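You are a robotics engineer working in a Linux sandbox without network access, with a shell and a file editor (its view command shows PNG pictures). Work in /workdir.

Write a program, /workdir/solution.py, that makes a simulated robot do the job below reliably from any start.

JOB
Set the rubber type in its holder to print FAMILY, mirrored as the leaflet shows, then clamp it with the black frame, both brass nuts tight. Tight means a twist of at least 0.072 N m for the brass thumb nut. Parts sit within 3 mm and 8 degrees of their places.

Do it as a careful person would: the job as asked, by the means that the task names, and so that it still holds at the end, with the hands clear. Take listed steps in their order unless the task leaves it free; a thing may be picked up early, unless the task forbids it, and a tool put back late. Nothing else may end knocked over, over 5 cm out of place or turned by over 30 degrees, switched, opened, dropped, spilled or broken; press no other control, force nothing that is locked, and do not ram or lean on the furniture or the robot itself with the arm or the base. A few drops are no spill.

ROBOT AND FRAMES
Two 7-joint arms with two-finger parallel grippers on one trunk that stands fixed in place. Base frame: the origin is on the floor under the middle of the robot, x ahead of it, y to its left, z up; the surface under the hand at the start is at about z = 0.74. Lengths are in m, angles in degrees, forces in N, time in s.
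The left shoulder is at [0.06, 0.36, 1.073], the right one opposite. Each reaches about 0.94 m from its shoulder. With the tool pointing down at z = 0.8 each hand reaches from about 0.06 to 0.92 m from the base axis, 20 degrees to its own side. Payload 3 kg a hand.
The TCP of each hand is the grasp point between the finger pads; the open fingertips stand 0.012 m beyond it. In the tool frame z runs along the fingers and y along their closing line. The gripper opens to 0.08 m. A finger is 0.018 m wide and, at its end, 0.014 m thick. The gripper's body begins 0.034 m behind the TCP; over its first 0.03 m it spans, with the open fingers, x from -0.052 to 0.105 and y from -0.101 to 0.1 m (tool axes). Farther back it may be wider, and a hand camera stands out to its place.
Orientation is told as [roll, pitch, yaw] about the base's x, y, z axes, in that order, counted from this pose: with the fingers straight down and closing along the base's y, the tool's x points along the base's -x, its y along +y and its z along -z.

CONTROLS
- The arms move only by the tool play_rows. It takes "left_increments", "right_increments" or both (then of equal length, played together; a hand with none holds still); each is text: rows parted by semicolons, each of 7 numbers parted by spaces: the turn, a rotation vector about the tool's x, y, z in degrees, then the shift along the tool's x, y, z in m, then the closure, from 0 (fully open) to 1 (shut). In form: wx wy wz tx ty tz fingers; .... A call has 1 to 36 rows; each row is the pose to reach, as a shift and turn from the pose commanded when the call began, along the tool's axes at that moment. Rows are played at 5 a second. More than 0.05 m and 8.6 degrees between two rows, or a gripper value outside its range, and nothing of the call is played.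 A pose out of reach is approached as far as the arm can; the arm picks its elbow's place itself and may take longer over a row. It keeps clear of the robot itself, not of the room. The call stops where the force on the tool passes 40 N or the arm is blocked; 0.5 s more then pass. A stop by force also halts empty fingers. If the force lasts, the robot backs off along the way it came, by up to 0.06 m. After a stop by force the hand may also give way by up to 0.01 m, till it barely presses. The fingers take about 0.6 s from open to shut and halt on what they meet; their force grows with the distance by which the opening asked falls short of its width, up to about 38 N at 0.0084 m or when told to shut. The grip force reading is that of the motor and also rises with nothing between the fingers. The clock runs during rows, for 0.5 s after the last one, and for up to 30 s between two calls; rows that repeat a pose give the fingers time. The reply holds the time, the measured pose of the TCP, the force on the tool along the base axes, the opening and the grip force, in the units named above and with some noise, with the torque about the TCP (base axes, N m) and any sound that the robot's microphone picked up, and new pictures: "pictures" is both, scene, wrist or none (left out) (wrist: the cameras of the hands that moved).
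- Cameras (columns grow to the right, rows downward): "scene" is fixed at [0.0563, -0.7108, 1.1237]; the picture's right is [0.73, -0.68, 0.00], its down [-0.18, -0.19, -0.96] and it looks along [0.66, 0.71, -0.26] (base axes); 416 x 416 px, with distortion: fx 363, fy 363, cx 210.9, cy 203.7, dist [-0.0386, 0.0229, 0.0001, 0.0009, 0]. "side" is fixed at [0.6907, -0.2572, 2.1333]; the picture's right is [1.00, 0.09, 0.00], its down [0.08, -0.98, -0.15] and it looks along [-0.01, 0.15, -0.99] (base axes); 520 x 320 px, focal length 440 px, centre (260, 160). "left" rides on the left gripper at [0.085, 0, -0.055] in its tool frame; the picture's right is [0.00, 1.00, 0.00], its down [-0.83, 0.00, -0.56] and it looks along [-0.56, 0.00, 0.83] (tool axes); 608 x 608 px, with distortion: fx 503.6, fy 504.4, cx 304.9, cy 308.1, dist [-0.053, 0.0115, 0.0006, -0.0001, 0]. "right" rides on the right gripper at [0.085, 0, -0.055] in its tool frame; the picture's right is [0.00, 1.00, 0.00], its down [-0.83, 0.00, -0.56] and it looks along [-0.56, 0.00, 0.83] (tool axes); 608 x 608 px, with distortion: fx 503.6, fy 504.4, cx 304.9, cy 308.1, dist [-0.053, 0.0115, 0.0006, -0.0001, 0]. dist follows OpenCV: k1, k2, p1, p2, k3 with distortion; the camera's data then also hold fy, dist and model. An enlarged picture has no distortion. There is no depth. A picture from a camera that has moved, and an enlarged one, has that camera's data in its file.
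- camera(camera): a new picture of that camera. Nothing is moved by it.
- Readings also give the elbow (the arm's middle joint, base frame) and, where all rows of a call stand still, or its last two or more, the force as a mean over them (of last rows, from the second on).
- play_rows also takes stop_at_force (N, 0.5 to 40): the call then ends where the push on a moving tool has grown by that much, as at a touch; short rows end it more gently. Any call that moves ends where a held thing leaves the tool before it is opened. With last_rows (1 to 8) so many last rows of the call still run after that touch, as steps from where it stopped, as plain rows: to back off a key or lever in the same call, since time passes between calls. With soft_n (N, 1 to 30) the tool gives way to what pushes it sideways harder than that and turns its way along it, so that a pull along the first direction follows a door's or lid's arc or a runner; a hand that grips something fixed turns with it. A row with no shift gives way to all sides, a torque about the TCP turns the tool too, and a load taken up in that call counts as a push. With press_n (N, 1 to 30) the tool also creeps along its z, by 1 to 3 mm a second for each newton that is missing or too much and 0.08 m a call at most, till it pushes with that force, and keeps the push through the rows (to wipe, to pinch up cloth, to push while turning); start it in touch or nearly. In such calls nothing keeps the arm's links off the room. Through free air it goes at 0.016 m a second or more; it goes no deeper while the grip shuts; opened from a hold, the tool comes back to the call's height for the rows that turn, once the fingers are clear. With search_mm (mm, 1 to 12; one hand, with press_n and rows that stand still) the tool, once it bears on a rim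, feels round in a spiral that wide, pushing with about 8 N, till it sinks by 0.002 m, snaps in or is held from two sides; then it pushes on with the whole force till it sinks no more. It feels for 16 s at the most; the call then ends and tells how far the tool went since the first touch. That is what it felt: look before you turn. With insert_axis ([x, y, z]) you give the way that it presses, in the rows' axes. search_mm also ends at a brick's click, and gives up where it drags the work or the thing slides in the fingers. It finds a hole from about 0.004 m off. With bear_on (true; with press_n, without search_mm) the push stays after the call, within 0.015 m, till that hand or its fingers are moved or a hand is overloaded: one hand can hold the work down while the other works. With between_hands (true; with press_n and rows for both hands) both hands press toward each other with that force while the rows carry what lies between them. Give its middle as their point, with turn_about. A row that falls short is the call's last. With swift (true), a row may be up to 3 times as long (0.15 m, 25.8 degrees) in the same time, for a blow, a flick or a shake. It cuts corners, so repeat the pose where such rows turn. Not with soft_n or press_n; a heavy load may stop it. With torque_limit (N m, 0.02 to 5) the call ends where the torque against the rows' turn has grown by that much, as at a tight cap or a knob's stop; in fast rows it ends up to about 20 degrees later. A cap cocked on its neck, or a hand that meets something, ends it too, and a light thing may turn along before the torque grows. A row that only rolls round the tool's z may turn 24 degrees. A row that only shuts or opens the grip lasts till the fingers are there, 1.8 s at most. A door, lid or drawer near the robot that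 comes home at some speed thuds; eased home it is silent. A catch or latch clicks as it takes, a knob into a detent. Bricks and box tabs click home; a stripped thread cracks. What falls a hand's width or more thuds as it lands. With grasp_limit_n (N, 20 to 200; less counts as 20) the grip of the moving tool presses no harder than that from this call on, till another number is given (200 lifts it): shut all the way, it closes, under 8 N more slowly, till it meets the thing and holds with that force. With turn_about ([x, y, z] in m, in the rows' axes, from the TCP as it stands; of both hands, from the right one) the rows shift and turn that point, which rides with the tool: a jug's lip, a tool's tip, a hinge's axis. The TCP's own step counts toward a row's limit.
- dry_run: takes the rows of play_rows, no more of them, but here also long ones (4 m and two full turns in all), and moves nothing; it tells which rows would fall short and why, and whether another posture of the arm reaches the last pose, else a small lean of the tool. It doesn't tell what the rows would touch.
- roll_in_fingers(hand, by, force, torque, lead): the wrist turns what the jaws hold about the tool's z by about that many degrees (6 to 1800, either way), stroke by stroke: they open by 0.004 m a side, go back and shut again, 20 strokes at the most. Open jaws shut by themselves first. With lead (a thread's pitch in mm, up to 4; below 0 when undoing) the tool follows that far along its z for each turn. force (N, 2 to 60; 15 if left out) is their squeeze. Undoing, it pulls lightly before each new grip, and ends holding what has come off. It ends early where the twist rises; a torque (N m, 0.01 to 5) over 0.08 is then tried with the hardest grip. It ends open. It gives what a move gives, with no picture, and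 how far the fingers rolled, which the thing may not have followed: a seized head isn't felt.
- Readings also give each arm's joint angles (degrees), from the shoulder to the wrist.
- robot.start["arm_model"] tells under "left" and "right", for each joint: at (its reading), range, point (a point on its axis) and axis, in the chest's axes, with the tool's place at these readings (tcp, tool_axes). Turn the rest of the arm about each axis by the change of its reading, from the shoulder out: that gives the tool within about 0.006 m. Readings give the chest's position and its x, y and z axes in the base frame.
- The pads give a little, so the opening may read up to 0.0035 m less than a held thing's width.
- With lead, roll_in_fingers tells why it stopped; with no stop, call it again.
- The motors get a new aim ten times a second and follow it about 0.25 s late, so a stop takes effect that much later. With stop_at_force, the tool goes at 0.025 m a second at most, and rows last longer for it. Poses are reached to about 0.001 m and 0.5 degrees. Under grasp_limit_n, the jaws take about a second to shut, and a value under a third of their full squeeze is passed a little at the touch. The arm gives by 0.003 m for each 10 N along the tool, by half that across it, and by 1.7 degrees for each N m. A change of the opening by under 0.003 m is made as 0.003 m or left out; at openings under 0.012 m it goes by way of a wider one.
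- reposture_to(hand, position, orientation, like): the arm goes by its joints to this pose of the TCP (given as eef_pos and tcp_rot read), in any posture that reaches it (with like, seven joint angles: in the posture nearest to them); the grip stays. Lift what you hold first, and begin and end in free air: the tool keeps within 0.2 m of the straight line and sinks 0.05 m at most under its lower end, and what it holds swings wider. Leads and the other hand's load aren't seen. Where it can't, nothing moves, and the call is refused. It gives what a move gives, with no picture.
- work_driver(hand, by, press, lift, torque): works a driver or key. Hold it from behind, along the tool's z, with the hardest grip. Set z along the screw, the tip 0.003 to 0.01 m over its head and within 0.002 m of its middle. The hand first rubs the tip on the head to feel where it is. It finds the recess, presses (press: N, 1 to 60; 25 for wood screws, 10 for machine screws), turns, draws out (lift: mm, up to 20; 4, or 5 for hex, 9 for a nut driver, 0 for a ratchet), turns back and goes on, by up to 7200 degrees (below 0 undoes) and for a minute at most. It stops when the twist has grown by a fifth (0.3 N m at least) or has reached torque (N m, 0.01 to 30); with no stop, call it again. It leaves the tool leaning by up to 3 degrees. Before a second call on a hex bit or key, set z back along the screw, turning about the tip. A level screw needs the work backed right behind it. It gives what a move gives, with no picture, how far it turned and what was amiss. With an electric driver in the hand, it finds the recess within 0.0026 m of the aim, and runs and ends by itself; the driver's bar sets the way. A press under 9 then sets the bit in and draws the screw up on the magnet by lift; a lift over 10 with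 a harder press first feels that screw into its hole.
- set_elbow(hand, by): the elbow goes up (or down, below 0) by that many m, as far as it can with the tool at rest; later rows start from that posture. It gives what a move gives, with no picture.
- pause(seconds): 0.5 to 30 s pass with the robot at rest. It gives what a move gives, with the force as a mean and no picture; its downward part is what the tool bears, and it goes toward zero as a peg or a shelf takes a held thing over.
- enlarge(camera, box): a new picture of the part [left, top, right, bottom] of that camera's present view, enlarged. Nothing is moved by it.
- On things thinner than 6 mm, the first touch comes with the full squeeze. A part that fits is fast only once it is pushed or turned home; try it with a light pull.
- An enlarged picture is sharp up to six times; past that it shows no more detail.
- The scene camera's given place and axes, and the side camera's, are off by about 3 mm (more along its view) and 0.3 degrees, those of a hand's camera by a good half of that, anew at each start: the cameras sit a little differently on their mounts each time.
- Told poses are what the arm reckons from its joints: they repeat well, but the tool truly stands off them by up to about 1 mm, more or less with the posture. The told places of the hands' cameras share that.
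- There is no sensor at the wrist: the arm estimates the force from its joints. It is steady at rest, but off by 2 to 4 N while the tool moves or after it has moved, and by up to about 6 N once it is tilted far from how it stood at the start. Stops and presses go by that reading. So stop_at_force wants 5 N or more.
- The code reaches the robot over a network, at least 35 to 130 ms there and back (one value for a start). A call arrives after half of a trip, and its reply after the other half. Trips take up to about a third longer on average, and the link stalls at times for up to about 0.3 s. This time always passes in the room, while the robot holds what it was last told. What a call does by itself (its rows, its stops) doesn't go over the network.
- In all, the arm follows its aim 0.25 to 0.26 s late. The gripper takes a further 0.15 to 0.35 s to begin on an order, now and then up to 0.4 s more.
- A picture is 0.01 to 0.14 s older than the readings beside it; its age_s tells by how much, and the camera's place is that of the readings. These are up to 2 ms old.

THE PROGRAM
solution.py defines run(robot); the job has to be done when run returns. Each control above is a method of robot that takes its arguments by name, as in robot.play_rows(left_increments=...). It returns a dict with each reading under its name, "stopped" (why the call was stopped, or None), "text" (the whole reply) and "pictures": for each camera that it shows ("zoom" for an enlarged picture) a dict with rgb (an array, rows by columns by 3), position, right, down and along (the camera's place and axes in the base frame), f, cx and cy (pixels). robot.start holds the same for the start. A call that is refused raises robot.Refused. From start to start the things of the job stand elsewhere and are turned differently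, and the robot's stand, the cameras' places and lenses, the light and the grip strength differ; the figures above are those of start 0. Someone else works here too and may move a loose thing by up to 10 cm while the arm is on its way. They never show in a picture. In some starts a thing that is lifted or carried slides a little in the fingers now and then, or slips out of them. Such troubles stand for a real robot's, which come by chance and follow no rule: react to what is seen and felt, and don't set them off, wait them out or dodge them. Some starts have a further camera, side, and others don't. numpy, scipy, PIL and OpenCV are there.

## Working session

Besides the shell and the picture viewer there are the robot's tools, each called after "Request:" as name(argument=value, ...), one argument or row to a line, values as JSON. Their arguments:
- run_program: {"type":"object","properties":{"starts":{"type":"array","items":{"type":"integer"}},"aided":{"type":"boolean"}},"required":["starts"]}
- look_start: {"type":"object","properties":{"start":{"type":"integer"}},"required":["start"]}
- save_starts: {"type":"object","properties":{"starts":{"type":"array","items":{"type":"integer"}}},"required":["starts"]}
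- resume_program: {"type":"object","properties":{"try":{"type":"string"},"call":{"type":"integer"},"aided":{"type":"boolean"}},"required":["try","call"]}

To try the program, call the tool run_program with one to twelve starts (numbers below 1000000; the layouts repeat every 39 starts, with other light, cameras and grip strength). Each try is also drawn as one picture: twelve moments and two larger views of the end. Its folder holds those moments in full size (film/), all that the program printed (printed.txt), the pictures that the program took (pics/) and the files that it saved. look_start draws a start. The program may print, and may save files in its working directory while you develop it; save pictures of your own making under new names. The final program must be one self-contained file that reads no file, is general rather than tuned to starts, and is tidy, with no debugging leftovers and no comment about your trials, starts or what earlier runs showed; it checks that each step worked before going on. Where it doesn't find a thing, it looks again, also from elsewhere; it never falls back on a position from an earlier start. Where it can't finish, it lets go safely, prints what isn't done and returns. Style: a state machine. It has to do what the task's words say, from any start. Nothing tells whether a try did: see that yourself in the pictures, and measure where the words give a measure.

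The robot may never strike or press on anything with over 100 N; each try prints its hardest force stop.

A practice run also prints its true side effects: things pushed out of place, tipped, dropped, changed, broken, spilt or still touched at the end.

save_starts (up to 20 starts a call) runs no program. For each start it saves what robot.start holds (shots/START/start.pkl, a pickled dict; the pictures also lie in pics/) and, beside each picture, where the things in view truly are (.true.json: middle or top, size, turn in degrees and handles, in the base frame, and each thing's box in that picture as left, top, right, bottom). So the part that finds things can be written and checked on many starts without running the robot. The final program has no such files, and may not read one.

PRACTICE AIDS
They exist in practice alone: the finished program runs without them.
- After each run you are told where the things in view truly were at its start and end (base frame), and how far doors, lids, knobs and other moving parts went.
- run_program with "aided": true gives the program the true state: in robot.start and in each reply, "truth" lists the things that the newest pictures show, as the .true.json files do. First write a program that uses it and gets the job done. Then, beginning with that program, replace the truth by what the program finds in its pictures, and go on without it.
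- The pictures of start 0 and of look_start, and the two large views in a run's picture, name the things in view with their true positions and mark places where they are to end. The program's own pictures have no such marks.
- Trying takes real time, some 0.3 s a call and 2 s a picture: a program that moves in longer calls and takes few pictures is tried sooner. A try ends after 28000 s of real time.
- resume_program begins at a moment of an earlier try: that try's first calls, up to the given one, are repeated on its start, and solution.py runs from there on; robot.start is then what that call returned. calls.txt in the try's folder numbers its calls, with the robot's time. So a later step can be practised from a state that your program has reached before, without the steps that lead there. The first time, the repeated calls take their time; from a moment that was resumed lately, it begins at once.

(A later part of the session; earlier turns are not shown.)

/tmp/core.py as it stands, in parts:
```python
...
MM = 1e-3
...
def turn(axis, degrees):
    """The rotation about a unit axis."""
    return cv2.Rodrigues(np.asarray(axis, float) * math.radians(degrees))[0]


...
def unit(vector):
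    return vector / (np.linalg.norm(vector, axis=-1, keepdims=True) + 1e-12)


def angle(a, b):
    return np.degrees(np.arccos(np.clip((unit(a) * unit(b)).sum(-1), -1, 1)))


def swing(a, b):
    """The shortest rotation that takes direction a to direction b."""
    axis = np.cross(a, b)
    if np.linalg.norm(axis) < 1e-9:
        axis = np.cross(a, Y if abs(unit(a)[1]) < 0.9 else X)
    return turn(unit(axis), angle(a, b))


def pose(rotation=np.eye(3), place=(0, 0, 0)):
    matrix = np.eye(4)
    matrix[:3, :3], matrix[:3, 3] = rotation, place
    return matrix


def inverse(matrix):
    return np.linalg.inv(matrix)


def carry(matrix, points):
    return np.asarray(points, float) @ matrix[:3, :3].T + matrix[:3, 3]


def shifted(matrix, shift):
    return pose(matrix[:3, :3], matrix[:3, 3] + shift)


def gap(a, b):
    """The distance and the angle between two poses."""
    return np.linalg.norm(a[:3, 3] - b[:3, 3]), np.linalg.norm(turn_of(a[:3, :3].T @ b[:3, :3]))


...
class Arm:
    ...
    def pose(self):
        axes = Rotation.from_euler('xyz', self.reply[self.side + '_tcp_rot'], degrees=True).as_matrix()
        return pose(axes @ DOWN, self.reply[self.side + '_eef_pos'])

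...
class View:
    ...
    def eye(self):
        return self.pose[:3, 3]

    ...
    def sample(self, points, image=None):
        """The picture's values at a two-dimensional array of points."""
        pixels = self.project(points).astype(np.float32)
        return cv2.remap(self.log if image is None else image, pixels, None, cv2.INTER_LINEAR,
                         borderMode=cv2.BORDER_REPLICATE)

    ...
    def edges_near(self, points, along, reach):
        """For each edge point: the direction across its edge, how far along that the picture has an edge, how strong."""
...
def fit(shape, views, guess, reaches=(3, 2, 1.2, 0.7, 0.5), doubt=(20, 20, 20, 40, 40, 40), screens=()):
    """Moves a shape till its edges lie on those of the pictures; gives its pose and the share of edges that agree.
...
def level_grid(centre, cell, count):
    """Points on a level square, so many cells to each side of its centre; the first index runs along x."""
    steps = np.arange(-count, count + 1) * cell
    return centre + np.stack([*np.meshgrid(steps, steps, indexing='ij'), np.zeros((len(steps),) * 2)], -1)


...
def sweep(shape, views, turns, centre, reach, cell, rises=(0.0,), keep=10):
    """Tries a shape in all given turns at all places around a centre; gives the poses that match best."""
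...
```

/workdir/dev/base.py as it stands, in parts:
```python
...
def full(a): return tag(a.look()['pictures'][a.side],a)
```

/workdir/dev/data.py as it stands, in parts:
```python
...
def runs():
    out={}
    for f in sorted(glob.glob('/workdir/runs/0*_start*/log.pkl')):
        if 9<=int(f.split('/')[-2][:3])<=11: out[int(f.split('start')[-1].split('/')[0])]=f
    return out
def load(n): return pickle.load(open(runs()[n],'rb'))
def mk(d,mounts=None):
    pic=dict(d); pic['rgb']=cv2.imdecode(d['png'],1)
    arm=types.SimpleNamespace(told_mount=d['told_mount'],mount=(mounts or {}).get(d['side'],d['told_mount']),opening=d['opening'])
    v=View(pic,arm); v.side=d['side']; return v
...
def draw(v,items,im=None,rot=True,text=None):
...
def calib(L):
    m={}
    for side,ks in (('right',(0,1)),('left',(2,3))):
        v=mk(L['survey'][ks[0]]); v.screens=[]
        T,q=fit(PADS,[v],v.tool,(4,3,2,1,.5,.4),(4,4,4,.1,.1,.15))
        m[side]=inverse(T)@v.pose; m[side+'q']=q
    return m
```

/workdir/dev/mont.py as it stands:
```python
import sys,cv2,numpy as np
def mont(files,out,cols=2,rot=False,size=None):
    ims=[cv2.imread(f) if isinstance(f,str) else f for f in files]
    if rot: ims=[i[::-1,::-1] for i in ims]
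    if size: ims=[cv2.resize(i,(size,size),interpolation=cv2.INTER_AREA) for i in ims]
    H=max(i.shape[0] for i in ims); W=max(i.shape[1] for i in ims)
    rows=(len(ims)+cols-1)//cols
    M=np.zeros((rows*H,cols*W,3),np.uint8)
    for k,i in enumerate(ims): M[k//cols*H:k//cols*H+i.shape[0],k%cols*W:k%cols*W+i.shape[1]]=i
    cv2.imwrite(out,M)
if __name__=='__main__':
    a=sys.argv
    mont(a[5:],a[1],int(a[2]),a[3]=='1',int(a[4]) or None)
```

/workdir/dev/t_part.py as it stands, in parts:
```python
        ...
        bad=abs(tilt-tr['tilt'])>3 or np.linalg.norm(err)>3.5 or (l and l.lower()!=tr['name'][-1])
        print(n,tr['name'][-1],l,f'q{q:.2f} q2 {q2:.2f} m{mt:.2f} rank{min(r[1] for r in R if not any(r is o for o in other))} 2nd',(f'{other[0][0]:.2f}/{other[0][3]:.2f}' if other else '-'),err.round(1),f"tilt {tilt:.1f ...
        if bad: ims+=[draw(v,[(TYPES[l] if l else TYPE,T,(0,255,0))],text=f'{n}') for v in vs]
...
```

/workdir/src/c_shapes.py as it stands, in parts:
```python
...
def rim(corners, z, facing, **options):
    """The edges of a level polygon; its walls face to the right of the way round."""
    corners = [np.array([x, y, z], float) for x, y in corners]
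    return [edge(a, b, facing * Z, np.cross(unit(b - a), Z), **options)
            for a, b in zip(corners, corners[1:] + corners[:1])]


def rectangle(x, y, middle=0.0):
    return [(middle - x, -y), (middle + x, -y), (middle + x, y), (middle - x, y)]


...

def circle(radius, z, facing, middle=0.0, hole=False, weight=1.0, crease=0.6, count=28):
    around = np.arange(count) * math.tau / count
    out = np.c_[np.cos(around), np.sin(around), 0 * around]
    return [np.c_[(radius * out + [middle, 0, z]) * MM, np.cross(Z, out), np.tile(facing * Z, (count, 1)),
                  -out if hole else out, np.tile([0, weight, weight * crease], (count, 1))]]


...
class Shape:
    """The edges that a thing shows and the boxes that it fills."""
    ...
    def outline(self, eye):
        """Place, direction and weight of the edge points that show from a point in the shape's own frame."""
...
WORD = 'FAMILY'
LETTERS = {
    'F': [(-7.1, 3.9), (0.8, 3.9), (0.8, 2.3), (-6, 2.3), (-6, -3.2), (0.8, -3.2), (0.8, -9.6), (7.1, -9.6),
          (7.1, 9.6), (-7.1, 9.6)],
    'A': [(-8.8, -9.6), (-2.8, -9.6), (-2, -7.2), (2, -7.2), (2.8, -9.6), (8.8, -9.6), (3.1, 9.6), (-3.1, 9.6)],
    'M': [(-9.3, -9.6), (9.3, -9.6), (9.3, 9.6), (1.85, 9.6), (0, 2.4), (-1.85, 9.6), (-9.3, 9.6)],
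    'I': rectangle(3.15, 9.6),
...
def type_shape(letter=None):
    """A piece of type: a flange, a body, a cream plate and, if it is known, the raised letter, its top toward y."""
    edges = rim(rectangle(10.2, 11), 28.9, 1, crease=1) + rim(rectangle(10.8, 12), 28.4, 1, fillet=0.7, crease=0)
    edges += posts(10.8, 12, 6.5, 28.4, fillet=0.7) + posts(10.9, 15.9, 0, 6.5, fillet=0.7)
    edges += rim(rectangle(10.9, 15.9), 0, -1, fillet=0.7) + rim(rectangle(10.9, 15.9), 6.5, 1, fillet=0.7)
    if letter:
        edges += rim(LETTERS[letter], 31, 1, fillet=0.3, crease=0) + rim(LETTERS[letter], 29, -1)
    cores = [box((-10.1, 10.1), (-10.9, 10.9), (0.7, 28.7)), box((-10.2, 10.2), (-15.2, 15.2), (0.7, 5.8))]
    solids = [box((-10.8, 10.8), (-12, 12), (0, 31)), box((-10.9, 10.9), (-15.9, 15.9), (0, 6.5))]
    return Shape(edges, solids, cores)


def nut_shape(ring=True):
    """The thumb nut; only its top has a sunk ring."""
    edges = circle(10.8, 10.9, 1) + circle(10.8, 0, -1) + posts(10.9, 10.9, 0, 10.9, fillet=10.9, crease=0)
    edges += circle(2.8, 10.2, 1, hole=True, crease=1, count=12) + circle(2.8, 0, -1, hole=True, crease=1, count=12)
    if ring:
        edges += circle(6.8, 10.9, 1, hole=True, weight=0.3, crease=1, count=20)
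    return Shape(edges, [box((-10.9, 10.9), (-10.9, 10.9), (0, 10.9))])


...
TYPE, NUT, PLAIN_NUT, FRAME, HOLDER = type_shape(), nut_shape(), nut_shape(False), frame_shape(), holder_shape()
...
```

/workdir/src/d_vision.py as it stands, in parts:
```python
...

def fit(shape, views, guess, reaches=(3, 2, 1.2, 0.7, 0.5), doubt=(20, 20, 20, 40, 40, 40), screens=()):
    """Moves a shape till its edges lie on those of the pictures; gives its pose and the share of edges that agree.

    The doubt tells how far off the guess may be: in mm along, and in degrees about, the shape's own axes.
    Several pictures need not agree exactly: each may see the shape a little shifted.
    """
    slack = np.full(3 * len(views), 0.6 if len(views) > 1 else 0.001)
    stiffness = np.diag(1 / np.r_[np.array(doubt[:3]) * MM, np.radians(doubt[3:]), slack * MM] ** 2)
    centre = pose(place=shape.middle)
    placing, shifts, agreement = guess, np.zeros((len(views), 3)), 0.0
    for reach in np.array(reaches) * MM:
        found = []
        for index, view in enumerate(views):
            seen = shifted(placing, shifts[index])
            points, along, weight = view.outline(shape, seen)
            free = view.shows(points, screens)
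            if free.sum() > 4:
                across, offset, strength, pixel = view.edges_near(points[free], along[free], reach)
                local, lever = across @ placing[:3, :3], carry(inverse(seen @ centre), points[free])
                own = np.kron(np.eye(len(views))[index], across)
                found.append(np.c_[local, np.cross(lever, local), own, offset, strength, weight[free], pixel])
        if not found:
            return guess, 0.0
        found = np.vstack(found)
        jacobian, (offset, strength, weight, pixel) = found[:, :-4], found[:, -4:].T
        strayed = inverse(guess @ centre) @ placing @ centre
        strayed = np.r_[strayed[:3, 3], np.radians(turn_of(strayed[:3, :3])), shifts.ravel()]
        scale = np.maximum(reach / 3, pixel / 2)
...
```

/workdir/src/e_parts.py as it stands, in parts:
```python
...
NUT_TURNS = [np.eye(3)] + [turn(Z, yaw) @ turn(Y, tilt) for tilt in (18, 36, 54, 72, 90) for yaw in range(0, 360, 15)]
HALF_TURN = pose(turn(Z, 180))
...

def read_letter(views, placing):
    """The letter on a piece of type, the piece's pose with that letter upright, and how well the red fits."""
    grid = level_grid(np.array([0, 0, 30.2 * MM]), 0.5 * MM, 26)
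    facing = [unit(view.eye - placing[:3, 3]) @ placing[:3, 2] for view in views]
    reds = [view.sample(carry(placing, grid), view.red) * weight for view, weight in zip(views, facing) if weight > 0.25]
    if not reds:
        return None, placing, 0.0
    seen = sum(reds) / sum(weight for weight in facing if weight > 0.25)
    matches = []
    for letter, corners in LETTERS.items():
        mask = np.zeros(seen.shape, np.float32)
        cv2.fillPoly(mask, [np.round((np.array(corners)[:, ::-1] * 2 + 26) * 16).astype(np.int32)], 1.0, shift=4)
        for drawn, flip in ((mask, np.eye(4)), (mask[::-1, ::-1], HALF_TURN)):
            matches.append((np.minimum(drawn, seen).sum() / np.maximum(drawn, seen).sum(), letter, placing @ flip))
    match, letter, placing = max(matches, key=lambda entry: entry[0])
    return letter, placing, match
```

View /tmp/m.png

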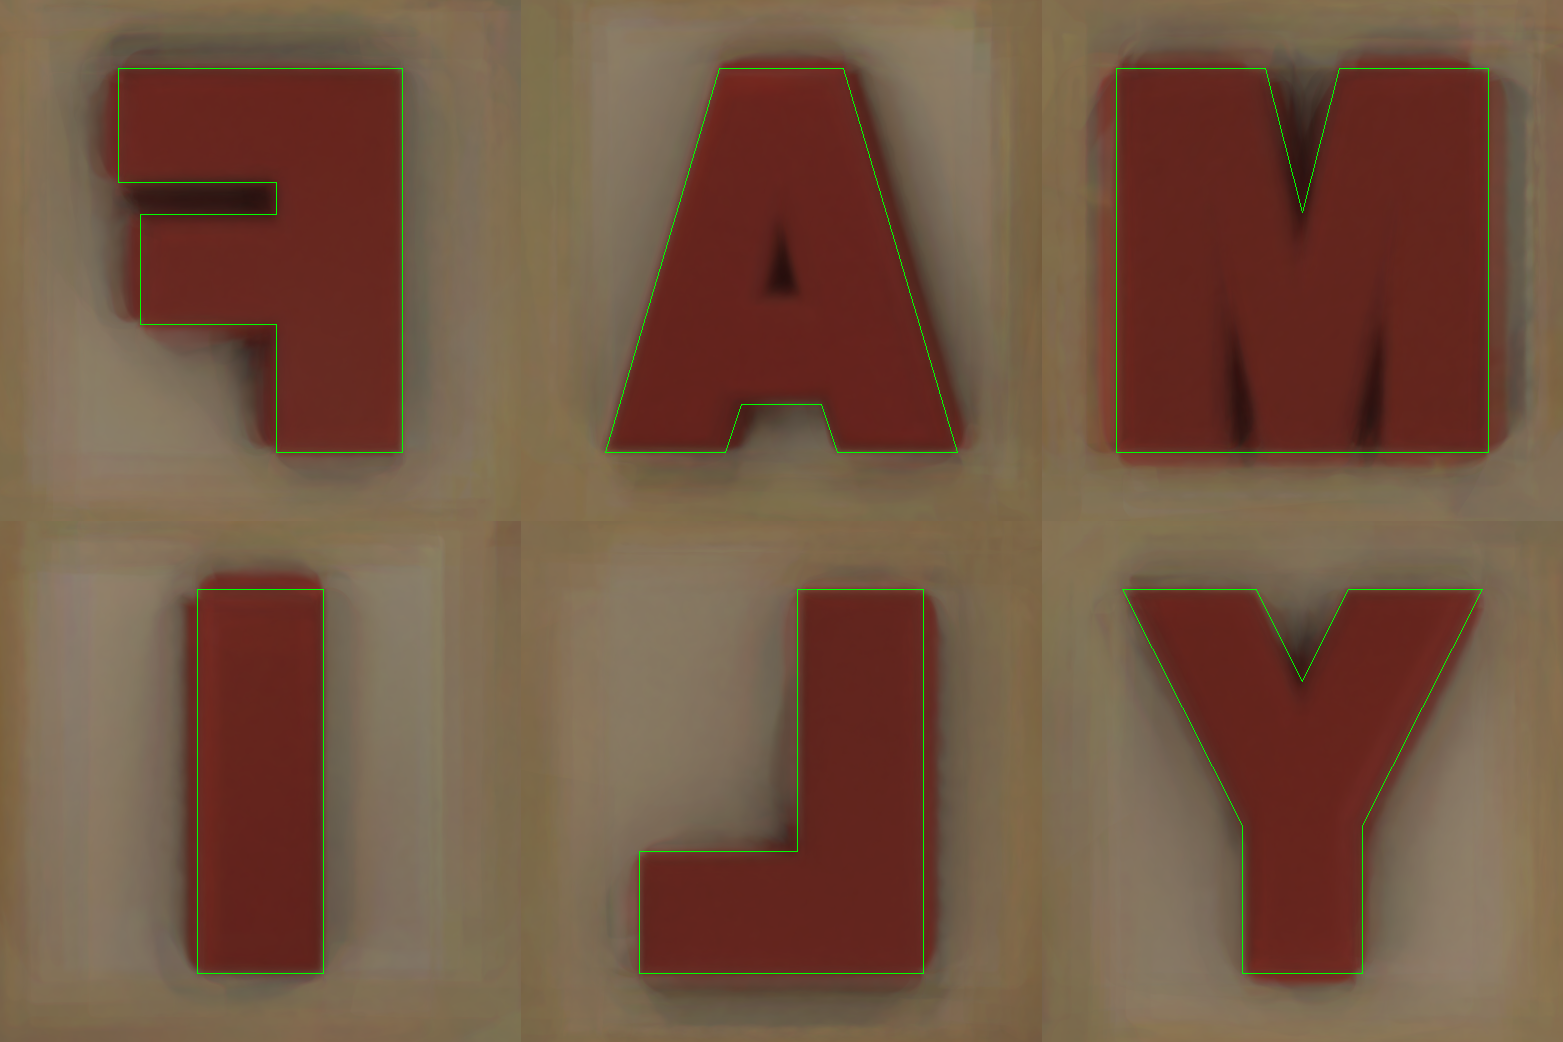

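```bash
cd /workdir/dev; python3 - <<'E'
p='/workdir/src/c_shapes.py'; s=open(p).read()
s=s.replace("rim(rectangle(10.2, 11), 28.9","rim(rectangle(10.2, 11.1), 28.9").replace("rim(LETTERS[letter], 29, -1)","rim(LETTERS[letter], 29.2, -1)")
s=s.replace("""    'M': [(-9.3, -9.6), (9.3, -9.6), (9.3, 9.6), (1.85, 9.6), (0, 2.4), (-1.85, 9.6), (-9.3, 9.6)],""","""    'M': [(-9.3, -9.6), (-3.7, -9.6), (-3.7, -2), (-2.3, -9.6), (2.3, -9.6), (3.7, -2), (3.7, -9.6), (9.3, -9.6),
          (9.3, 9.6), (1.85, 9.6), (0, 1.8), (-1.85, 9.6), (-9.3, 9.6)],""")
open(p,'w').write(s)
p='/workdir/src/e_parts.py'; s=open(p).read()
a=s.index('def read_letter')
s=s[:a]+'''def letter_mask(letter):
    """The raised part of a letter, on the grid that read_letter samples."""
    mask = np.zeros((97, 97), np.uint8)
    corners = np.round((np.array(LETTERS[letter])[:, ::-1] * 4 + 48) * 16).astype(np.int32)
    return cv2.fillPoly(mask, [corners], 255, cv2.LINE_AA, shift=4) / 255


LETTER_MASKS = {letter: letter_mask(letter) for letter in WORD}


def read_letter(views, placing):
    """The letter on a piece of type, the piece's pose with that letter upright, and how well the red fits.

    The letter is None where its face is turned away or fits no letter clearly.
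    """
    grid = carry(placing, level_grid(np.array([0, 0, 31 * MM]), 0.25 * MM, 48))
    faces = []
    for view in views:
        red, light = view.sample(grid, view.red), view.sample(grid)[..., 0]
        if unit(view.eye - placing[:3, 3]) @ placing[:3, 2] > 0.35 and red.mean() > 0.1:
            faces.append(red * np.clip((light - np.median(light[red > 0.3]) + 0.3) / 0.2, 0, 1))
    if not faces:
        return None, placing, 0.0
    face = (np.mean(faces, 0) + np.min(faces, 0)) / 2
    tries = [(np.minimum(mask, face).sum() / np.maximum(mask, face).sum(), letter, mask, flip)
             for letter, upright in LETTER_MASKS.items()
             for mask, flip in ((upright, np.eye(4)), (upright[::-1, ::-1], HALF_TURN))[:1 if letter == 'I' else 2]]
    (match, letter, mask, flip), (_, _, rival, _) = sorted(tries, key=lambda entry: -entry[0])[:2]
    own, other = np.maximum(mask - rival, 0), np.maximum(rival - mask, 0)
    lead = (face * own).sum() / max(own.sum(), 1) - (face * other).sum() / max(other.sum(), 1)
    global DBG; DBG=lead
    return letter if match > 0.55 and lead > 0.15 else None, placing @ flip, match
'''
open(p,'w').write(s)
E
cat > t_part4.py <<'E'
from data import *
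res=pickle.load(open('/tmp/blk.pkl','rb'))
last=None; st={}
for n,ip,l,T,q in res:
    if n!=last: L=load(n); m=calib(L); last=n
    vs=[mk(d,m) for d in L['parts'][ip]['views']]
    for sub in (vs,vs[:1],vs[1:]):
        core.DBG=-9
        l2,T2,mt=read_letter(sub,T)
        st.setdefault((l,len(sub)),[]).append((mt,core.DBG))
        if l2!=l or gap(T,T2)[1]>1: print(n,l,l2,len(sub),mt,core.DBG,gap(T,T2))
for k in sorted(st): a=np.array(st[k]); print(k,np.sort(a[:,0])[:4].round(2),np.sort(a[:,1])[:4].round(2))
E
python3 t_part4.py
cat > t_nut.py <<'E'
from data import *
ims=[]
for n in runs():
    L=load(n); m=calib(L)
    for p in L['parts']:
        tr=p['truth']
        if 'nut' not in tr['name']: continue
        vs=[mk(d,m) for d in p['views']]
        t=time.time()
        c=sweep(PLAIN_NUT,vs,NUT_TURNS,p['P']+[0,0,-0.008],0.012,1.0*MM,np.arange(-9,9.1,3)*MM,keep=8)
        R=[fit(PLAIN_NUT,vs,T,doubt=(20,20,20,40,40,1)) for T in c]
        T,q=max(R,key=lambda e:e[1])
        err=(carry(T,NUT.middle)-tr['centre'])*1000
        F=pose(place=NUT.middle)@pose(turn(X,180))@pose(place=-NUT.middle)
        out=[]
        for U in (T,T@F):
            for rad in (6.8,8.6,5):
                S=Shape(circle(rad,10.9,1,hole=True,crease=1,count=40),NUT.solids)
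                a=[]
                for v in vs:
                    if unit(v.eye-U[:3,3])@U[:3,2]<0.3: continue
                    V,_=fit(PLAIN_NUT,[v],U,(.7,.5),(1,1,1,.2,.2,.2))
                    P,al,w=v.outline(S,V); ac,off,s,px=v.edges_near(P,al,0.5*MM); a.append(s)
                out.append(round(float(np.mean(np.concatenate(a))),2) if a else None)
        print(n,f'q{q:.2f}',[round(float(r[1]),2) for r in R[:4]],err.round(1),f"tilt {angle(T[:3,2],Z):.1f}/{tr['tilt']}",out,round(time.time()-t,1))
        if tr['tilt'] or q<0.7: ims+=[draw(v,[(NUT,T,(0,255,0))],text=f'{n}')[150:450,150:450] for v in vs]
mont(ims[:24],'/tmp/m.png',6)
E
python3 t_nut.py
```

```text
25 A None 1 0.6089230660694908 -0.1335890782667315 (np.float64(0.0), np.float64(0.0))
25 Y None 2 0.7121810495246793 0.027497777417287442 (np.float64(0.0), np.float64(0.0))
25 Y None 1 0.6580427219679009 -0.3065253769789587 (np.float64(0.0), np.float64(0.0))
14 A None 1 0.7796087531458789 0.018207114270907265 (np.float64(0.0), np.float64(0.0))
15 Y None 2 0.7412462337146094 0.056640124436112216 (np.float64(0.0), np.float64(0.0))
15 Y A 1 0.6936412490607686 0.1720077784149417 (np.float64(0.0), np.float64(180.0))
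19 Y None 2 0.6856969208840743 0.091636971239467 (np.float64(0.0), np.float64(0.0))
19 Y None 1 0.7463017553399978 0.13896273320531383 (np.float64(0.0), np.float64(0.0))
21 A None 1 0.6144250184223748 0.05154758598767639 (np.float64(0.0), np.float64(180.0))
21 Y None 1 0.7585467469808286 0.14132466623833645 (np.float64(0.0), np.float64(0.0))
23 A None 1 0.7758421212737775 -0.05012316551901641 (np.float64(0.0), np.float64(180.0))
23 Y None 1 0.7010710366723565 0.04003493797521016 (np.float64(0.0), np.float64(0.0))
3 Y None 2 0.6559645937185402 0.06161566426938633 (np.float64(0.0), np.float64(0.0))
3 Y None 1 0.6354689265817087 0.09679729928485031 (np.float64(0.0), np.float64(180.0))
4 Y None 2 0.8413438300735868 0.1352828982120877 (np.float64(0.0), np.float64(0.0))
4 Y None 1 0.8372311552422635 0.1322108583264244 (np.float64(0.0), np.float64(0.0))
5 Y None 2 0.7848208125142141 0.08013676581299013 (np.float64(0.0), np.float64(0.0))
5 Y None 1 0.7347826059149001 -0.20467438500704374 (np.float64(0.0), np.float64(0.0))
9 Y None 2 0.7309845607597506 0.05847766314103792 (np.float64(0.0), np.float64(0.0))
9 Y None 1 0.7082348225941083 0.05592544726048504 (np.float64(0.0), np.float64(0.0))
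('A', 1) [0.61 0.61 0.7  0.72] [-0.13 -0.05  0.02  0.05]
('A', 2) [0.69 0.72 0.76 0.78] [0.29 0.38 0.41 0.52]
('F', 1) [0.67 0.71 0.72 0.73] [0.29 0.33 0.33 0.35]
('F', 2) [0.74 0.74 0.75 0.75] [0.46 0.52 0.54 0.56]
('I', 1) [0.58 0.64 0.7  0.72] [0.25 0.3  0.34 0.43]
('I', 2) [0.68 0.69 0.7  0.77] [0.36 0.4  0.45 0.5 ]
('L', 1) [0.61 0.67 0.69 0.7 ] [0.21 0.42 0.42 0.48]
('L', 2) [0.72 0.74 0.74 0.77] [0.45 0.66 0.67 0.68]
('M', 1) [0.71 0.75 0.75 0.76] [0.53 0.55 0.6  0.64]
('M', 2) [0.75 0.77 0.78 0.78] [0.63 0.67 0.67 0.71]
('Y', 1) [0.61 0.64 0.66 0.69] [-0.31 -0.2   0.04  0.06]
('Y', 2) [0.65 0.66 0.69 0.71] [0.03 0.06 0.06 0.06]
1 q0.87 [0.85, 0.87, 0.85, 0.85] [ 0.1  0.7 -0.5] tilt 3.0/0 [0.92, 0.27, 0.27, None, None, None] 0.8
1 q0.86 [0.86, 0.84, 0.82, 0.81] [ 1.7  0.3 -3.5] tilt 1.7/0 [0.95, 0.22, 0.15, None, None, None] 0.7
25 q0.87 [0.84, 0.87, 0.84, 0.83] [ 3.1  0.8 -1.8] tilt 31.7/31 [0.68, 0.11, 0.48, None, None, None] 0.7
25 q0.86 [0.86, 0.84, 0.83, 0.83] [ 0.8  0.4 -1.5] tilt 2.8/0 [0.95, 0.26, 0.19, None, None, None] 0.7
0 q0.87 [0.87, 0.82, 0.85, 0.85] [0.  0.4 0.2] tilt 0.2/0 [0.93, 0.03, 0.05, None, None, None] 0.7
0 q0.84 [0.83, 0.83, 0.81, 0.82] [ 1.6 -0.5 -2.9] tilt 2.0/0 [0.97, 0.02, 0.01, None, None, None] 0.6
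10 q0.82 [0.82, 0.8, 0.79, 0.77] [-1. -1.  0.] tilt 0.4/0 [0.96, 0.1, 0.13, None, None, None] 0.6
10 q0.87 [0.87, 0.81, 0.81, 0.84] [-0.   0.4 -0.4] tilt 0.8/0 [0.94, 0.15, 0.21, None, None, None] 0.6
14 q0.88 [0.88, 0.85, 0.83, 0.76] [ 0.2 -0.5  1.2] tilt 0.5/0 [0.82, 0.03, 0.18, None, None, None] 0.6
14 q0.88 [0.88, 0.84, 0.84, 0.85] [ 1.8 -0.3 -2. ] tilt 2.1/0 [1.0, 0.01, 0.03, None, None, None] 0.6
15 q0.84 [0.83, 0.84, 0.83, 0.84] [ 2.3 -0.8 -1.7] tilt 2.4/0 [0.94, 0.08, 0.11, None, None, None] 0.6
15 q0.86 [0.85, 0.83, 0.84, 0.86] [ 0.   0.2 -0. ] tilt 0.3/0 [0.92, 0.07, 0.12, None, None, None] 0.6
19 q0.85 [0.85, 0.81, 0.82, 0.84] [ 0.4 -0.6 -3.6] tilt 3.6/0 [0.96, 0.22, 0.21, None, None, None] 0.6
19 q0.89 [0.88, 0.89, 0.86, 0.66] [ 1.2  0.6 -0.4] tilt 39.8/39 [0.7, 0.23, 0.71, None, None, None] 0.6
21 q0.88 [0.88, 0.87, 0.84, 0.88] [-0.2 -0.6 -1.5] tilt 2.7/0 [0.98, 0.17, 0.14, None, None, None] 0.6
21 q0.87 [0.86, 0.87, 0.86, 0.86] [ 0.2  0.5 -1.5] tilt 32.6/32 [0.85, 0.19, 0.43, None, None, None] 0.6
22 q0.88 [0.87, 0.86, 0.85, 0.86] [-0.5  0.8  0.1] tilt 0.5/0 [0.97, 0.09, 0.12, None, None, None] 0.7
22 q0.84 [0.83, 0.81, 0.82, 0.83] [ 1.6  0.6 -1.5] tilt 2.3/0 [0.92, 0.02, 0.03, None, None, None] 0.6
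23 q0.86 [0.82, 0.83, 0.82, 0.83] [-0.5 -0.5  0.5] tilt 3.6/0 [0.98, 0.16, 0.14, None, None, None] 0.6
23 q0.88 [0.88, 0.83, 0.84, 0.84] [ 0.4  0.3 -0.4] tilt 0.6/0 [0.93, 0.03, 0.02, None, None, None] 0.6
3 q0.91 [0.91, 0.82, 0.77, 0.91] [ 2.   0.  -1.5] tilt 88.6/90 [None, None, None, 0.21, 0.23, 0.29] 0.6
3 q0.85 [0.85, 0.82, 0.83, 0.82] [-0.9  0.1 -0.3] tilt 3.7/0 [0.95, 0.08, 0.08, None, None, None] 0.6
4 q0.86 [0.85, 0.82, 0.82, 0.84] [-0.6  1.2  1.2] tilt 3.7/0 [0.96, 0.06, 0.05, None, None, None] 0.6
4 q0.86 [0.85, 0.77, 0.83, 0.86] [-0.4  1.2  1.2] tilt 0.2/0 [0.96, 0.05, 0.06, None, None, None] 0.6
5 q0.86 [0.85, 0.83, 0.84, 0.84] [ 0.6  0.3 -0.9] tilt 2.5/0 [0.96, 0.06, 0.09, None, None, None] 0.6
5 q0.87 [0.86, 0.84, 0.85, 0.84] [ 2.1 -0.  -2.5] tilt 2.8/0 [0.91, 0.13, 0.13, None, None, None] 0.6
9 q0.85 [0.84, 0.78, 0.79, 0.81] [ 0.   0.  -0.1] tilt 0.7/0 [0.81, 0.34, 0.43, None, None, None] 0.6
9 q0.82 [0.82, 0.81, 0.79, 0.8] [-0.2  1.1 -0.2] tilt 0.9/0 [0.85, 0.09, 0.2, None, None, None] 0.6
```

View /tmp/m.png

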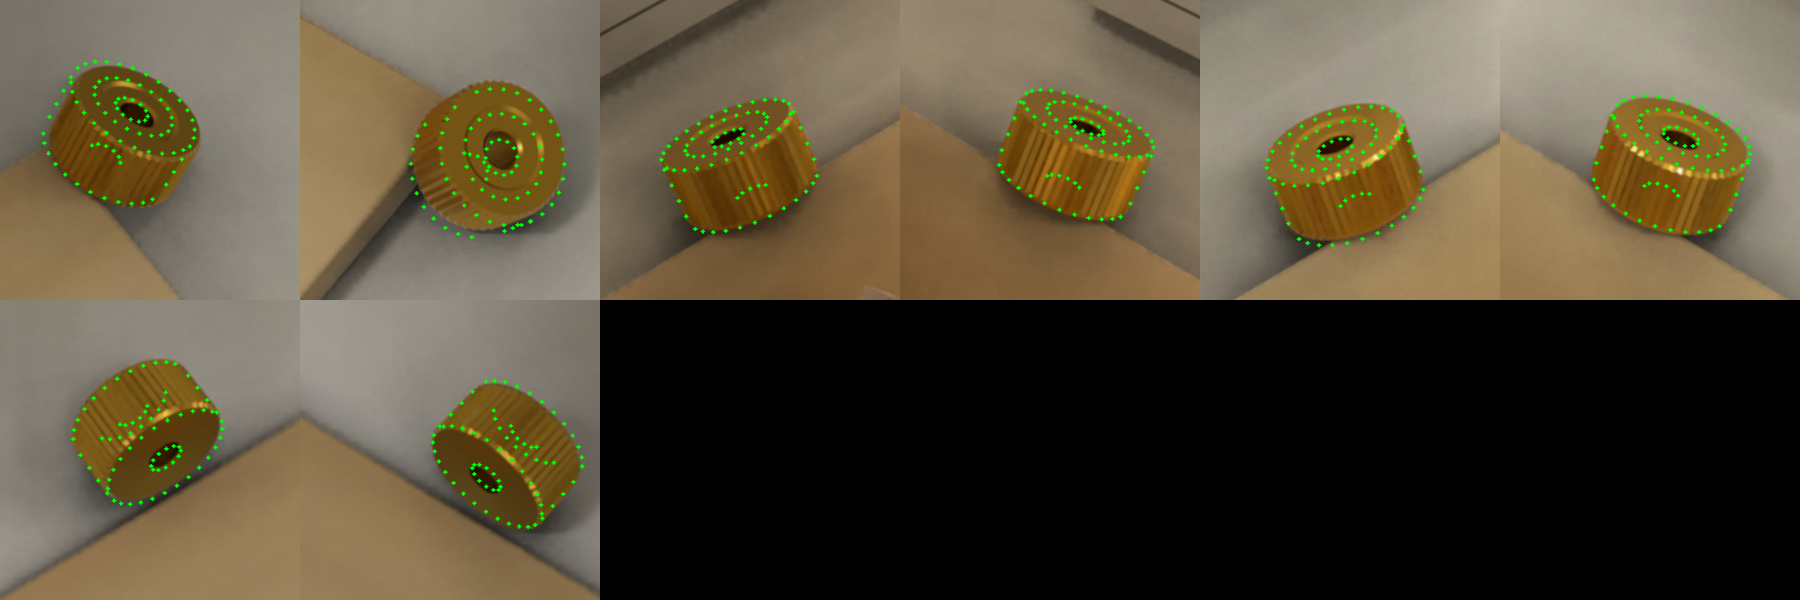

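```bash
cd /workdir/dev; python3 - <<'E'
p='/workdir/src/d_vision.py'; s=open(p).read()
s=s.replace("""    slack = np.full(3 * len(views), 0.6 if len(views) > 1 else 0.001)
""","""    slack = np.tile((0.5, 0.5, 6) if len(views) > 1 else (0.001,) * 3, len(views))
    sights = [swing(Z, guess[:3, 3] - view.eye) for view in views]
""")
s=s.replace("seen = shifted(placing, shifts[index])","seen = shifted(placing, sights[index] @ shifts[index])")
s=s.replace("own = np.kron(np.eye(len(views))[index], across)","own = np.kron(np.eye(len(views))[index], across @ sights[index])")
s=s.replace("def fit(shape, views, guess, reaches=(3, 2, 1.2, 0.7, 0.5),","def fit(shape, views, guess, reaches=(3, 2, 1.3, 1, 0.7, 0.5),")
open(p,'w').write(s)
p='/workdir/src/c_shapes.py'; s=open(p).read()
s=s.replace("""    return [np.c_[(radius * out + [middle, 0, z]) * MM, np.cross(Z, out), np.tile(facing * Z, (count, 1)),
                  -out if hole else out, np.tile([0, weight, weight * crease], (count, 1))]]""","""    face = np.tile(facing * Z, (count, 1))
    return [np.c_[(radius * out + z * Z) * MM, np.cross(Z, out), face, face if flush else out,
                  np.tile([0, weight, weight if flush else 0.6 * weight], (count, 1))]]""")
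s=s.replace("def circle(radius, z, facing, middle=0.0, hole=False, weight=1.0, crease=0.6, count=28):\n","def circle(radius, z, facing, flush=False, weight=1.0, count=28):\n    \"\"\"The rim of a cylinder, or a circle that lies flush in a face.\"\"\"\n")
s=s.replace("circle(2.8, 10.2, 1, hole=True, crease=1, count=12) + circle(2.8, 0, -1, hole=True, crease=1, count=12)","circle(2.8, 10, 1, flush=True, count=12) + circle(2.8, 0, -1, flush=True, count=12)")
s=s.replace("circle(6.8, 10.9, 1, hole=True, weight=0.3, crease=1, count=20)","circle(6.8, 10.9, 1, flush=True, weight=0.4, count=20)")
open(p,'w').write(s)
p='/workdir/src/e_parts.py'; s=open(p).read()
a=s.index('def letter_mask')
s=s[:a]+'''def read_letter(views, placing):
    """The letter on a piece of type and the piece's pose with that letter upright; None where no letter is clear."""
    errors = dict.fromkeys([(letter, flip) for letter in WORD for flip in (1, -1) if (letter, flip) != ('I', -1)], 0.0)
    count = 0
    for view in views:
        seen, _ = fit(TYPE, [view], placing, (1.2, 0.7, 0.5), (1, 1, 1, 0.2, 0.2, 0.2))
        sight = unit(carry(inverse(seen), view.eye) - 31 * MM * Z)
        grid = carry(seen, level_grid(31 * MM * Z, 0.25 * MM, 46))
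        red, light = view.sample(grid, view.red), view.sample(grid)[..., 0]
        if sight[2] < 0.35 or red.mean() < 0.1:
            continue
        count += 1
        face = red * np.clip((light - np.median(light[red > 0.3]) + 0.4) / 0.2, 0, 1)
        for letter, flip in errors:
            layers = []
            for depth in (0, 1, 2):
                corners = (flip * np.array(LETTERS[letter]) + depth * sight[:2] / sight[2])[:, ::-1] * 4 + 46
                layers.append(cv2.fillPoly(np.zeros_like(face), [np.round(corners * 16).astype(np.int32)], 1.0, shift=4))
            top, walls = cv2.erode(layers[0], np.ones((3, 3))), cv2.dilate(np.max(layers, 0), np.ones((3, 3)))
            errors[letter, flip] += (top * (1 - face) + (1 - walls) * face).sum() / 16
    (letter, flip), rival = sorted(errors, key=errors.get)[:2]
    global DBG; DBG=(errors[letter, flip]/max(count,1),errors[rival]/max(count,1))
    if not count or errors[letter, flip] > 50 * count or errors[rival] < 1.3 * errors[letter, flip] + 4 * count:
        return None, placing
    return letter, placing if flip > 0 else placing @ HALF_TURN
'''
open(p,'w').write(s)
E
cat > t_part4.py <<'E'
from data import *
res=pickle.load(open('/tmp/blk.pkl','rb'))
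last=None; st={}
for n,ip,l,T,q in res:
    if n!=last: L=load(n); m=calib(L); last=n
    vs=[mk(d,m) for d in L['parts'][ip]['views']]
    for sub in (vs,vs[:1],vs[1:]):
        l2,T2=read_letter(sub,T)
        st.setdefault((l,len(sub)),[]).append(core.DBG)
        if l2!=l or gap(T,T2)[1]>1: print(n,l,l2,len(sub),core.DBG,gap(T,T2))
for k in sorted(st): a=np.array(st[k]); print(k,np.sort(a[:,0])[-4:].round(),np.median(a,0).round(),np.sort(a[:,1]-a[:,0])[:4].round())
E
python3 t_part4.py; sed -i 's/hole=True,crease=1/flush=True/' t_nut.py; python3 t_nut.py | cut -c1-110
```

```text
25 A None 2 (np.float32(43.818115), np.float32(54.544502)) (np.float64(0.0), np.float64(0.0))
25 A None 1 (np.float32(80.579834), np.float32(83.93071)) (np.float64(0.0), np.float64(0.0))
21 A None 2 (np.float32(39.043407), np.float32(47.767143)) (np.float64(0.0), np.float64(0.0))
21 A None 1 (np.float32(64.45067), np.float32(74.08583)) (np.float64(0.0), np.float64(0.0))
23 A None 1 (np.float32(16.77447), np.float32(21.072948)) (np.float64(0.0), np.float64(0.0))
('A', 1) [16. 17. 64. 81.] [ 5. 25.] [ 3.  4. 10. 11.]
('A', 2) [10. 12. 39. 44.] [ 6. 25.] [ 9.  9. 11. 15.]
('F', 1) [ 6.  8. 12. 15.] [ 1. 69.] [60. 61. 63. 63.]
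('F', 2) [ 3.  3.  9. 12.] [ 1. 69.] [62. 66. 66. 66.]
('I', 1) [4. 5. 6. 6.] [ 4. 59.] [45. 50. 52. 52.]
('I', 2) [4. 4. 4. 5.] [ 4. 60.] [49. 54. 55. 55.]
('L', 1) [5. 5. 6. 8.] [  2. 101.] [81. 83. 92. 93.]
('L', 2) [3. 3. 4. 5.] [  3. 100.] [88. 93. 95. 95.]
('M', 1) [15. 17. 28. 30.] [ 6. 33.] [13. 21. 23. 25.]
('M', 2) [ 7. 11. 21. 21.] [ 6. 33.] [20. 23. 25. 26.]
('Y', 1) [10. 11. 11. 23.] [ 5. 36.] [21. 23. 26. 26.]
('Y', 2) [ 7.  7.  7. 17.] [ 6. 37.] [22. 29. 31. 31.]
1 q0.92 [0.89, 0.91, 0.92, 0.9] [-0.1  0.6  0.3] tilt 1.8/0 [0.95, 0.21, 0.29, None, None, None] 0.9
1 q0.92 [0.9, 0.9, 0.92, 0.92] [ 1.   0.2 -2.2] tilt 1.7/0 [0.97, 0.22, 0.16, None, None, None] 0.9
25 q0.91 [0.89, 0.89, 0.9, 0.89] [ 2.1  0.9 -0.2] tilt 31.5/31 [0.79, 0.12, 0.4, None, None, None] 0.8
25 q0.93 [0.91, 0.9, 0.9, 0.91] [ 0.9  0.2 -0.8] tilt 0.8/0 [0.95, 0.26, 0.22, None, None, None] 0.9
0 q0.92 [0.89, 0.9, 0.9, 0.89] [-0.   0.4  0.8] tilt 2.9/0 [0.93, 0.02, 0.19, None, None, None] 0.9
0 q0.93 [0.92, 0.91, 0.91, 0.93] [ 1.  -0.3 -1.5] tilt 0.9/0 [1.0, 0.02, 0.01, None, None, None] 0.9
10 q0.90 [0.87, 0.9, 0.89, 0.9] [-1.5 -1.2  1.4] tilt 0.9/0 [0.96, 0.08, 0.13, None, None, None] 0.8
10 q0.92 [0.91, 0.89, 0.91, 0.9] [ 0.2  0.4 -0.4] tilt 2.7/0 [0.88, 0.17, 0.2, None, None, None] 0.8
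14 q0.94 [0.94, 0.91, 0.91, 0.92] [-0.4 -0.3  2.7] tilt 2.0/0 [0.86, 0.02, 0.24, None, None, None] 0.6
14 q0.94 [0.92, 0.92, 0.93, 0.93] [ 1.1 -0.3 -0.5] tilt 1.9/0 [0.97, 0.02, 0.01, None, None, None] 0.7
15 q0.91 [0.91, 0.9, 0.91, 0.91] [ 2.5 -0.8 -1.6] tilt 1.1/0 [0.94, 0.09, 0.14, None, None, None] 0.6
15 q0.88 [0.87, 0.88, 0.88, 0.88] [-0.4  0.3  1. ] tilt 0.4/0 [0.93, 0.05, 0.11, None, None, None] 0.7
19 q0.92 [0.91, 0.91, 0.9, 0.92] [ 0.1 -0.4 -2.5] tilt 1.8/0 [0.95, 0.21, 0.23, None, None, None] 0.7
19 q0.93 [0.92, 0.93, 0.92, 0.66] [ 1.2  0.6 -0.3] tilt 39.8/39 [0.71, 0.21, 0.7, None, None, None] 0.7
21 q0.92 [0.91, 0.91, 0.91, 0.91] [ 0.1 -0.6 -1.3] tilt 1.1/0 [0.97, 0.2, 0.16, None, None, None] 0.7
21 q0.95 [0.93, 0.94, 0.93, 0.89] [ 0.3  0.5 -1.3] tilt 33.1/32 [0.89, 0.08, 0.57, None, None, None] 0.7
22 q0.93 [0.92, 0.92, 0.93, 0.91] [-0.9  0.7  1.1] tilt 1.1/0 [0.95, 0.07, 0.24, None, None, None] 0.7
22 q0.91 [0.9, 0.91, 0.91, 0.9] [ 1.6  0.7 -1.1] tilt 1.6/0 [0.92, 0.01, 0.02, None, None, None] 0.7
23 q0.92 [0.9, 0.9, 0.92, 0.89] [-0.8 -0.6  1.5] tilt 2.8/0 [0.96, 0.18, 0.3, None, None, None] 0.7
23 q0.92 [0.91, 0.9, 0.9, 0.91] [ 0.3  0.2 -0.1] tilt 1.0/0 [0.92, 0.03, 0.03, None, None, None] 0.7
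3 q0.95 [0.95, 0.86, 0.82, 0.95] [ 1.9  0.  -1.4] tilt 88.6/90 [None, None, None, 0.21, 0.22, 0.27] 0.7
3 q0.93 [0.92, 0.92, 0.92, 0.92] [-1.3  0.   1.2] tilt 1.6/0 [0.97, 0.08, 0.06, None, None, None] 0.7
4 q0.92 [0.91, 0.9, 0.92, 0.9] [-1.2  1.1  2.8] tilt 0.9/0 [0.98, 0.05, 0.05, None, None, None] 0.7
4 q0.92 [0.89, 0.9, 0.9, 0.92] [-0.9  1.2  2.7] tilt 0.2/0 [0.97, 0.05, 0.03, None, None, None] 0.7
5 q0.91 [0.9, 0.88, 0.9, 0.89] [ 0.4  0.2 -0.5] tilt 2.6/0 [0.97, 0.07, 0.08, None, None, None] 0.7
5 q0.93 [0.92, 0.92, 0.92, 0.92] [ 1.3  0.  -0.8] tilt 1.9/0 [0.97, 0.15, 0.12, None, None, None] 0.7
9 q0.89 [0.89, 0.87, 0.87, 0.83] [-0.6  0.   1.1] tilt 0.7/0 [0.98, 0.22, 0.27, None, None, None] 0.6
9 q0.90 [0.9, 0.89, 0.88, 0.88] [-0.7  1.   1.2] tilt 0.6/0 [0.95, 0.09, 0.22, None, None, None] 0.7
```

```bash
cd /workdir/dev; sed -i 's/(0.5, 0.5, 6) if/(0.6, 0.6, 1.2) if/' ../src/d_vision.py; cat > t_x.py <<'E'
from data import *
res=pickle.load(open('/tmp/blk.pkl','rb')); ims=[]
for n,ip,l,T,q in res:
    if (n,l) not in ((25,'A'),(21,'A')): continue
    L=load(n); m=calib(L)
    for d in L['parts'][ip]['views']:
        v=mk(d,m); U,q=fit(TYPE,[v],T,(1.2,.7,.5),(1,1,1,.2,.2,.2))
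        ims.append(draw(v,[(TYPE,T,(0,0,255)),(TYPE,U,(0,255,0))],text=f'{q:.2f}')[100:500,100:500])
        ims.append(cv2.cvtColor((v.red*255).astype(np.uint8),cv2.COLOR_GRAY2BGR)[::-1,::-1][100:500,100:500])
mont(ims,'/tmp/m.png',4)
st={}
for n in runs():
    L=load(n); m=calib(L)
    for p in L['parts']:
        tr=p['truth']
        if 'nut' not in tr['name'] or tr['tilt']: continue
        for d in p['views']:
            v=mk(d,m); c=np.array(tr['centre']); c[2]=0.749 if c[2]>0.75 else 0.74
            U,q=fit(NUT,[v],pose(place=c),(3,2,1,.7,.5),(3,3,.01,.01,.01,.01))
            S=NUT;E=S.edges; eye=carry(inverse(U),v.eye)
            idx=np.arange(len(E)); S2=Shape([np.c_[E[:,:13],idx+1,(idx+1)*(E[:,14]>0)]],S.solids,S.cores)
            P,al,w=S2.outline(eye); ac,off,s,px=v.edges_near(carry(U,P),al,0.6*MM)
            for k,a,o,ss,p_ in zip((w-1).round().astype(int),ac,off,s,P):
                e=E[k]; si=unit(eye-p_); rad=unit(p_*[1,1,0]); near=rad@unit(eye*[1,1,0])
                key=(round(np.linalg.norm(p_[:2])*1000,1),round(e[2]*1000,1) if abs(e[5])<.5 else 'post','near' if near>.6 else 'far' if near<-.6 else 'side')
                st.setdefault(key,[]).append((o*np.sign(a@rad)*1000,ss))
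for k in sorted(st,key=str):
    a=np.array(st[k]); print(k,len(a),'med',np.median(a[:,0]).round(2),'mad',np.median(abs(a[:,0]-np.median(a[:,0]))).round(2),'str',a[:,1].mean().round(2))
E
python3 t_x.py
```

```text
(np.float64(10.8), np.float64(0.0), 'near') 385 med -0.0 mad 0.08 str 0.9
(np.float64(10.8), np.float64(0.0), 'side') 157 med -0.31 mad 0.13 str 0.97
(np.float64(10.8), np.float64(10.9), 'far') 385 med -0.16 mad 0.06 str 1.0
(np.float64(10.8), np.float64(10.9), 'near') 385 med 0.05 mad 0.07 str 0.98
(np.float64(10.8), np.float64(10.9), 'side') 515 med -0.07 mad 0.13 str 0.99
(np.float64(10.9), 'post', 'side') 384 med 0.04 mad 0.05 str 1.0
(np.float64(2.8), np.float64(10.0), 'far') 145 med 0.18 mad 0.03 str 1.0
(np.float64(2.8), np.float64(10.0), 'near') 145 med -0.03 mad 0.04 str 1.0
(np.float64(2.8), np.float64(10.0), 'side') 286 med 0.1 mad 0.06 str 1.0
(np.float64(6.8), np.float64(10.9), 'far') 285 med 0.23 mad 0.07 str 0.92
(np.float64(6.8), np.float64(10.9), 'near') 285 med -0.24 mad 0.02 str 1.0
(np.float64(6.8), np.float64(10.9), 'side') 390 med -0.05 mad 0.12 str 0.96
```

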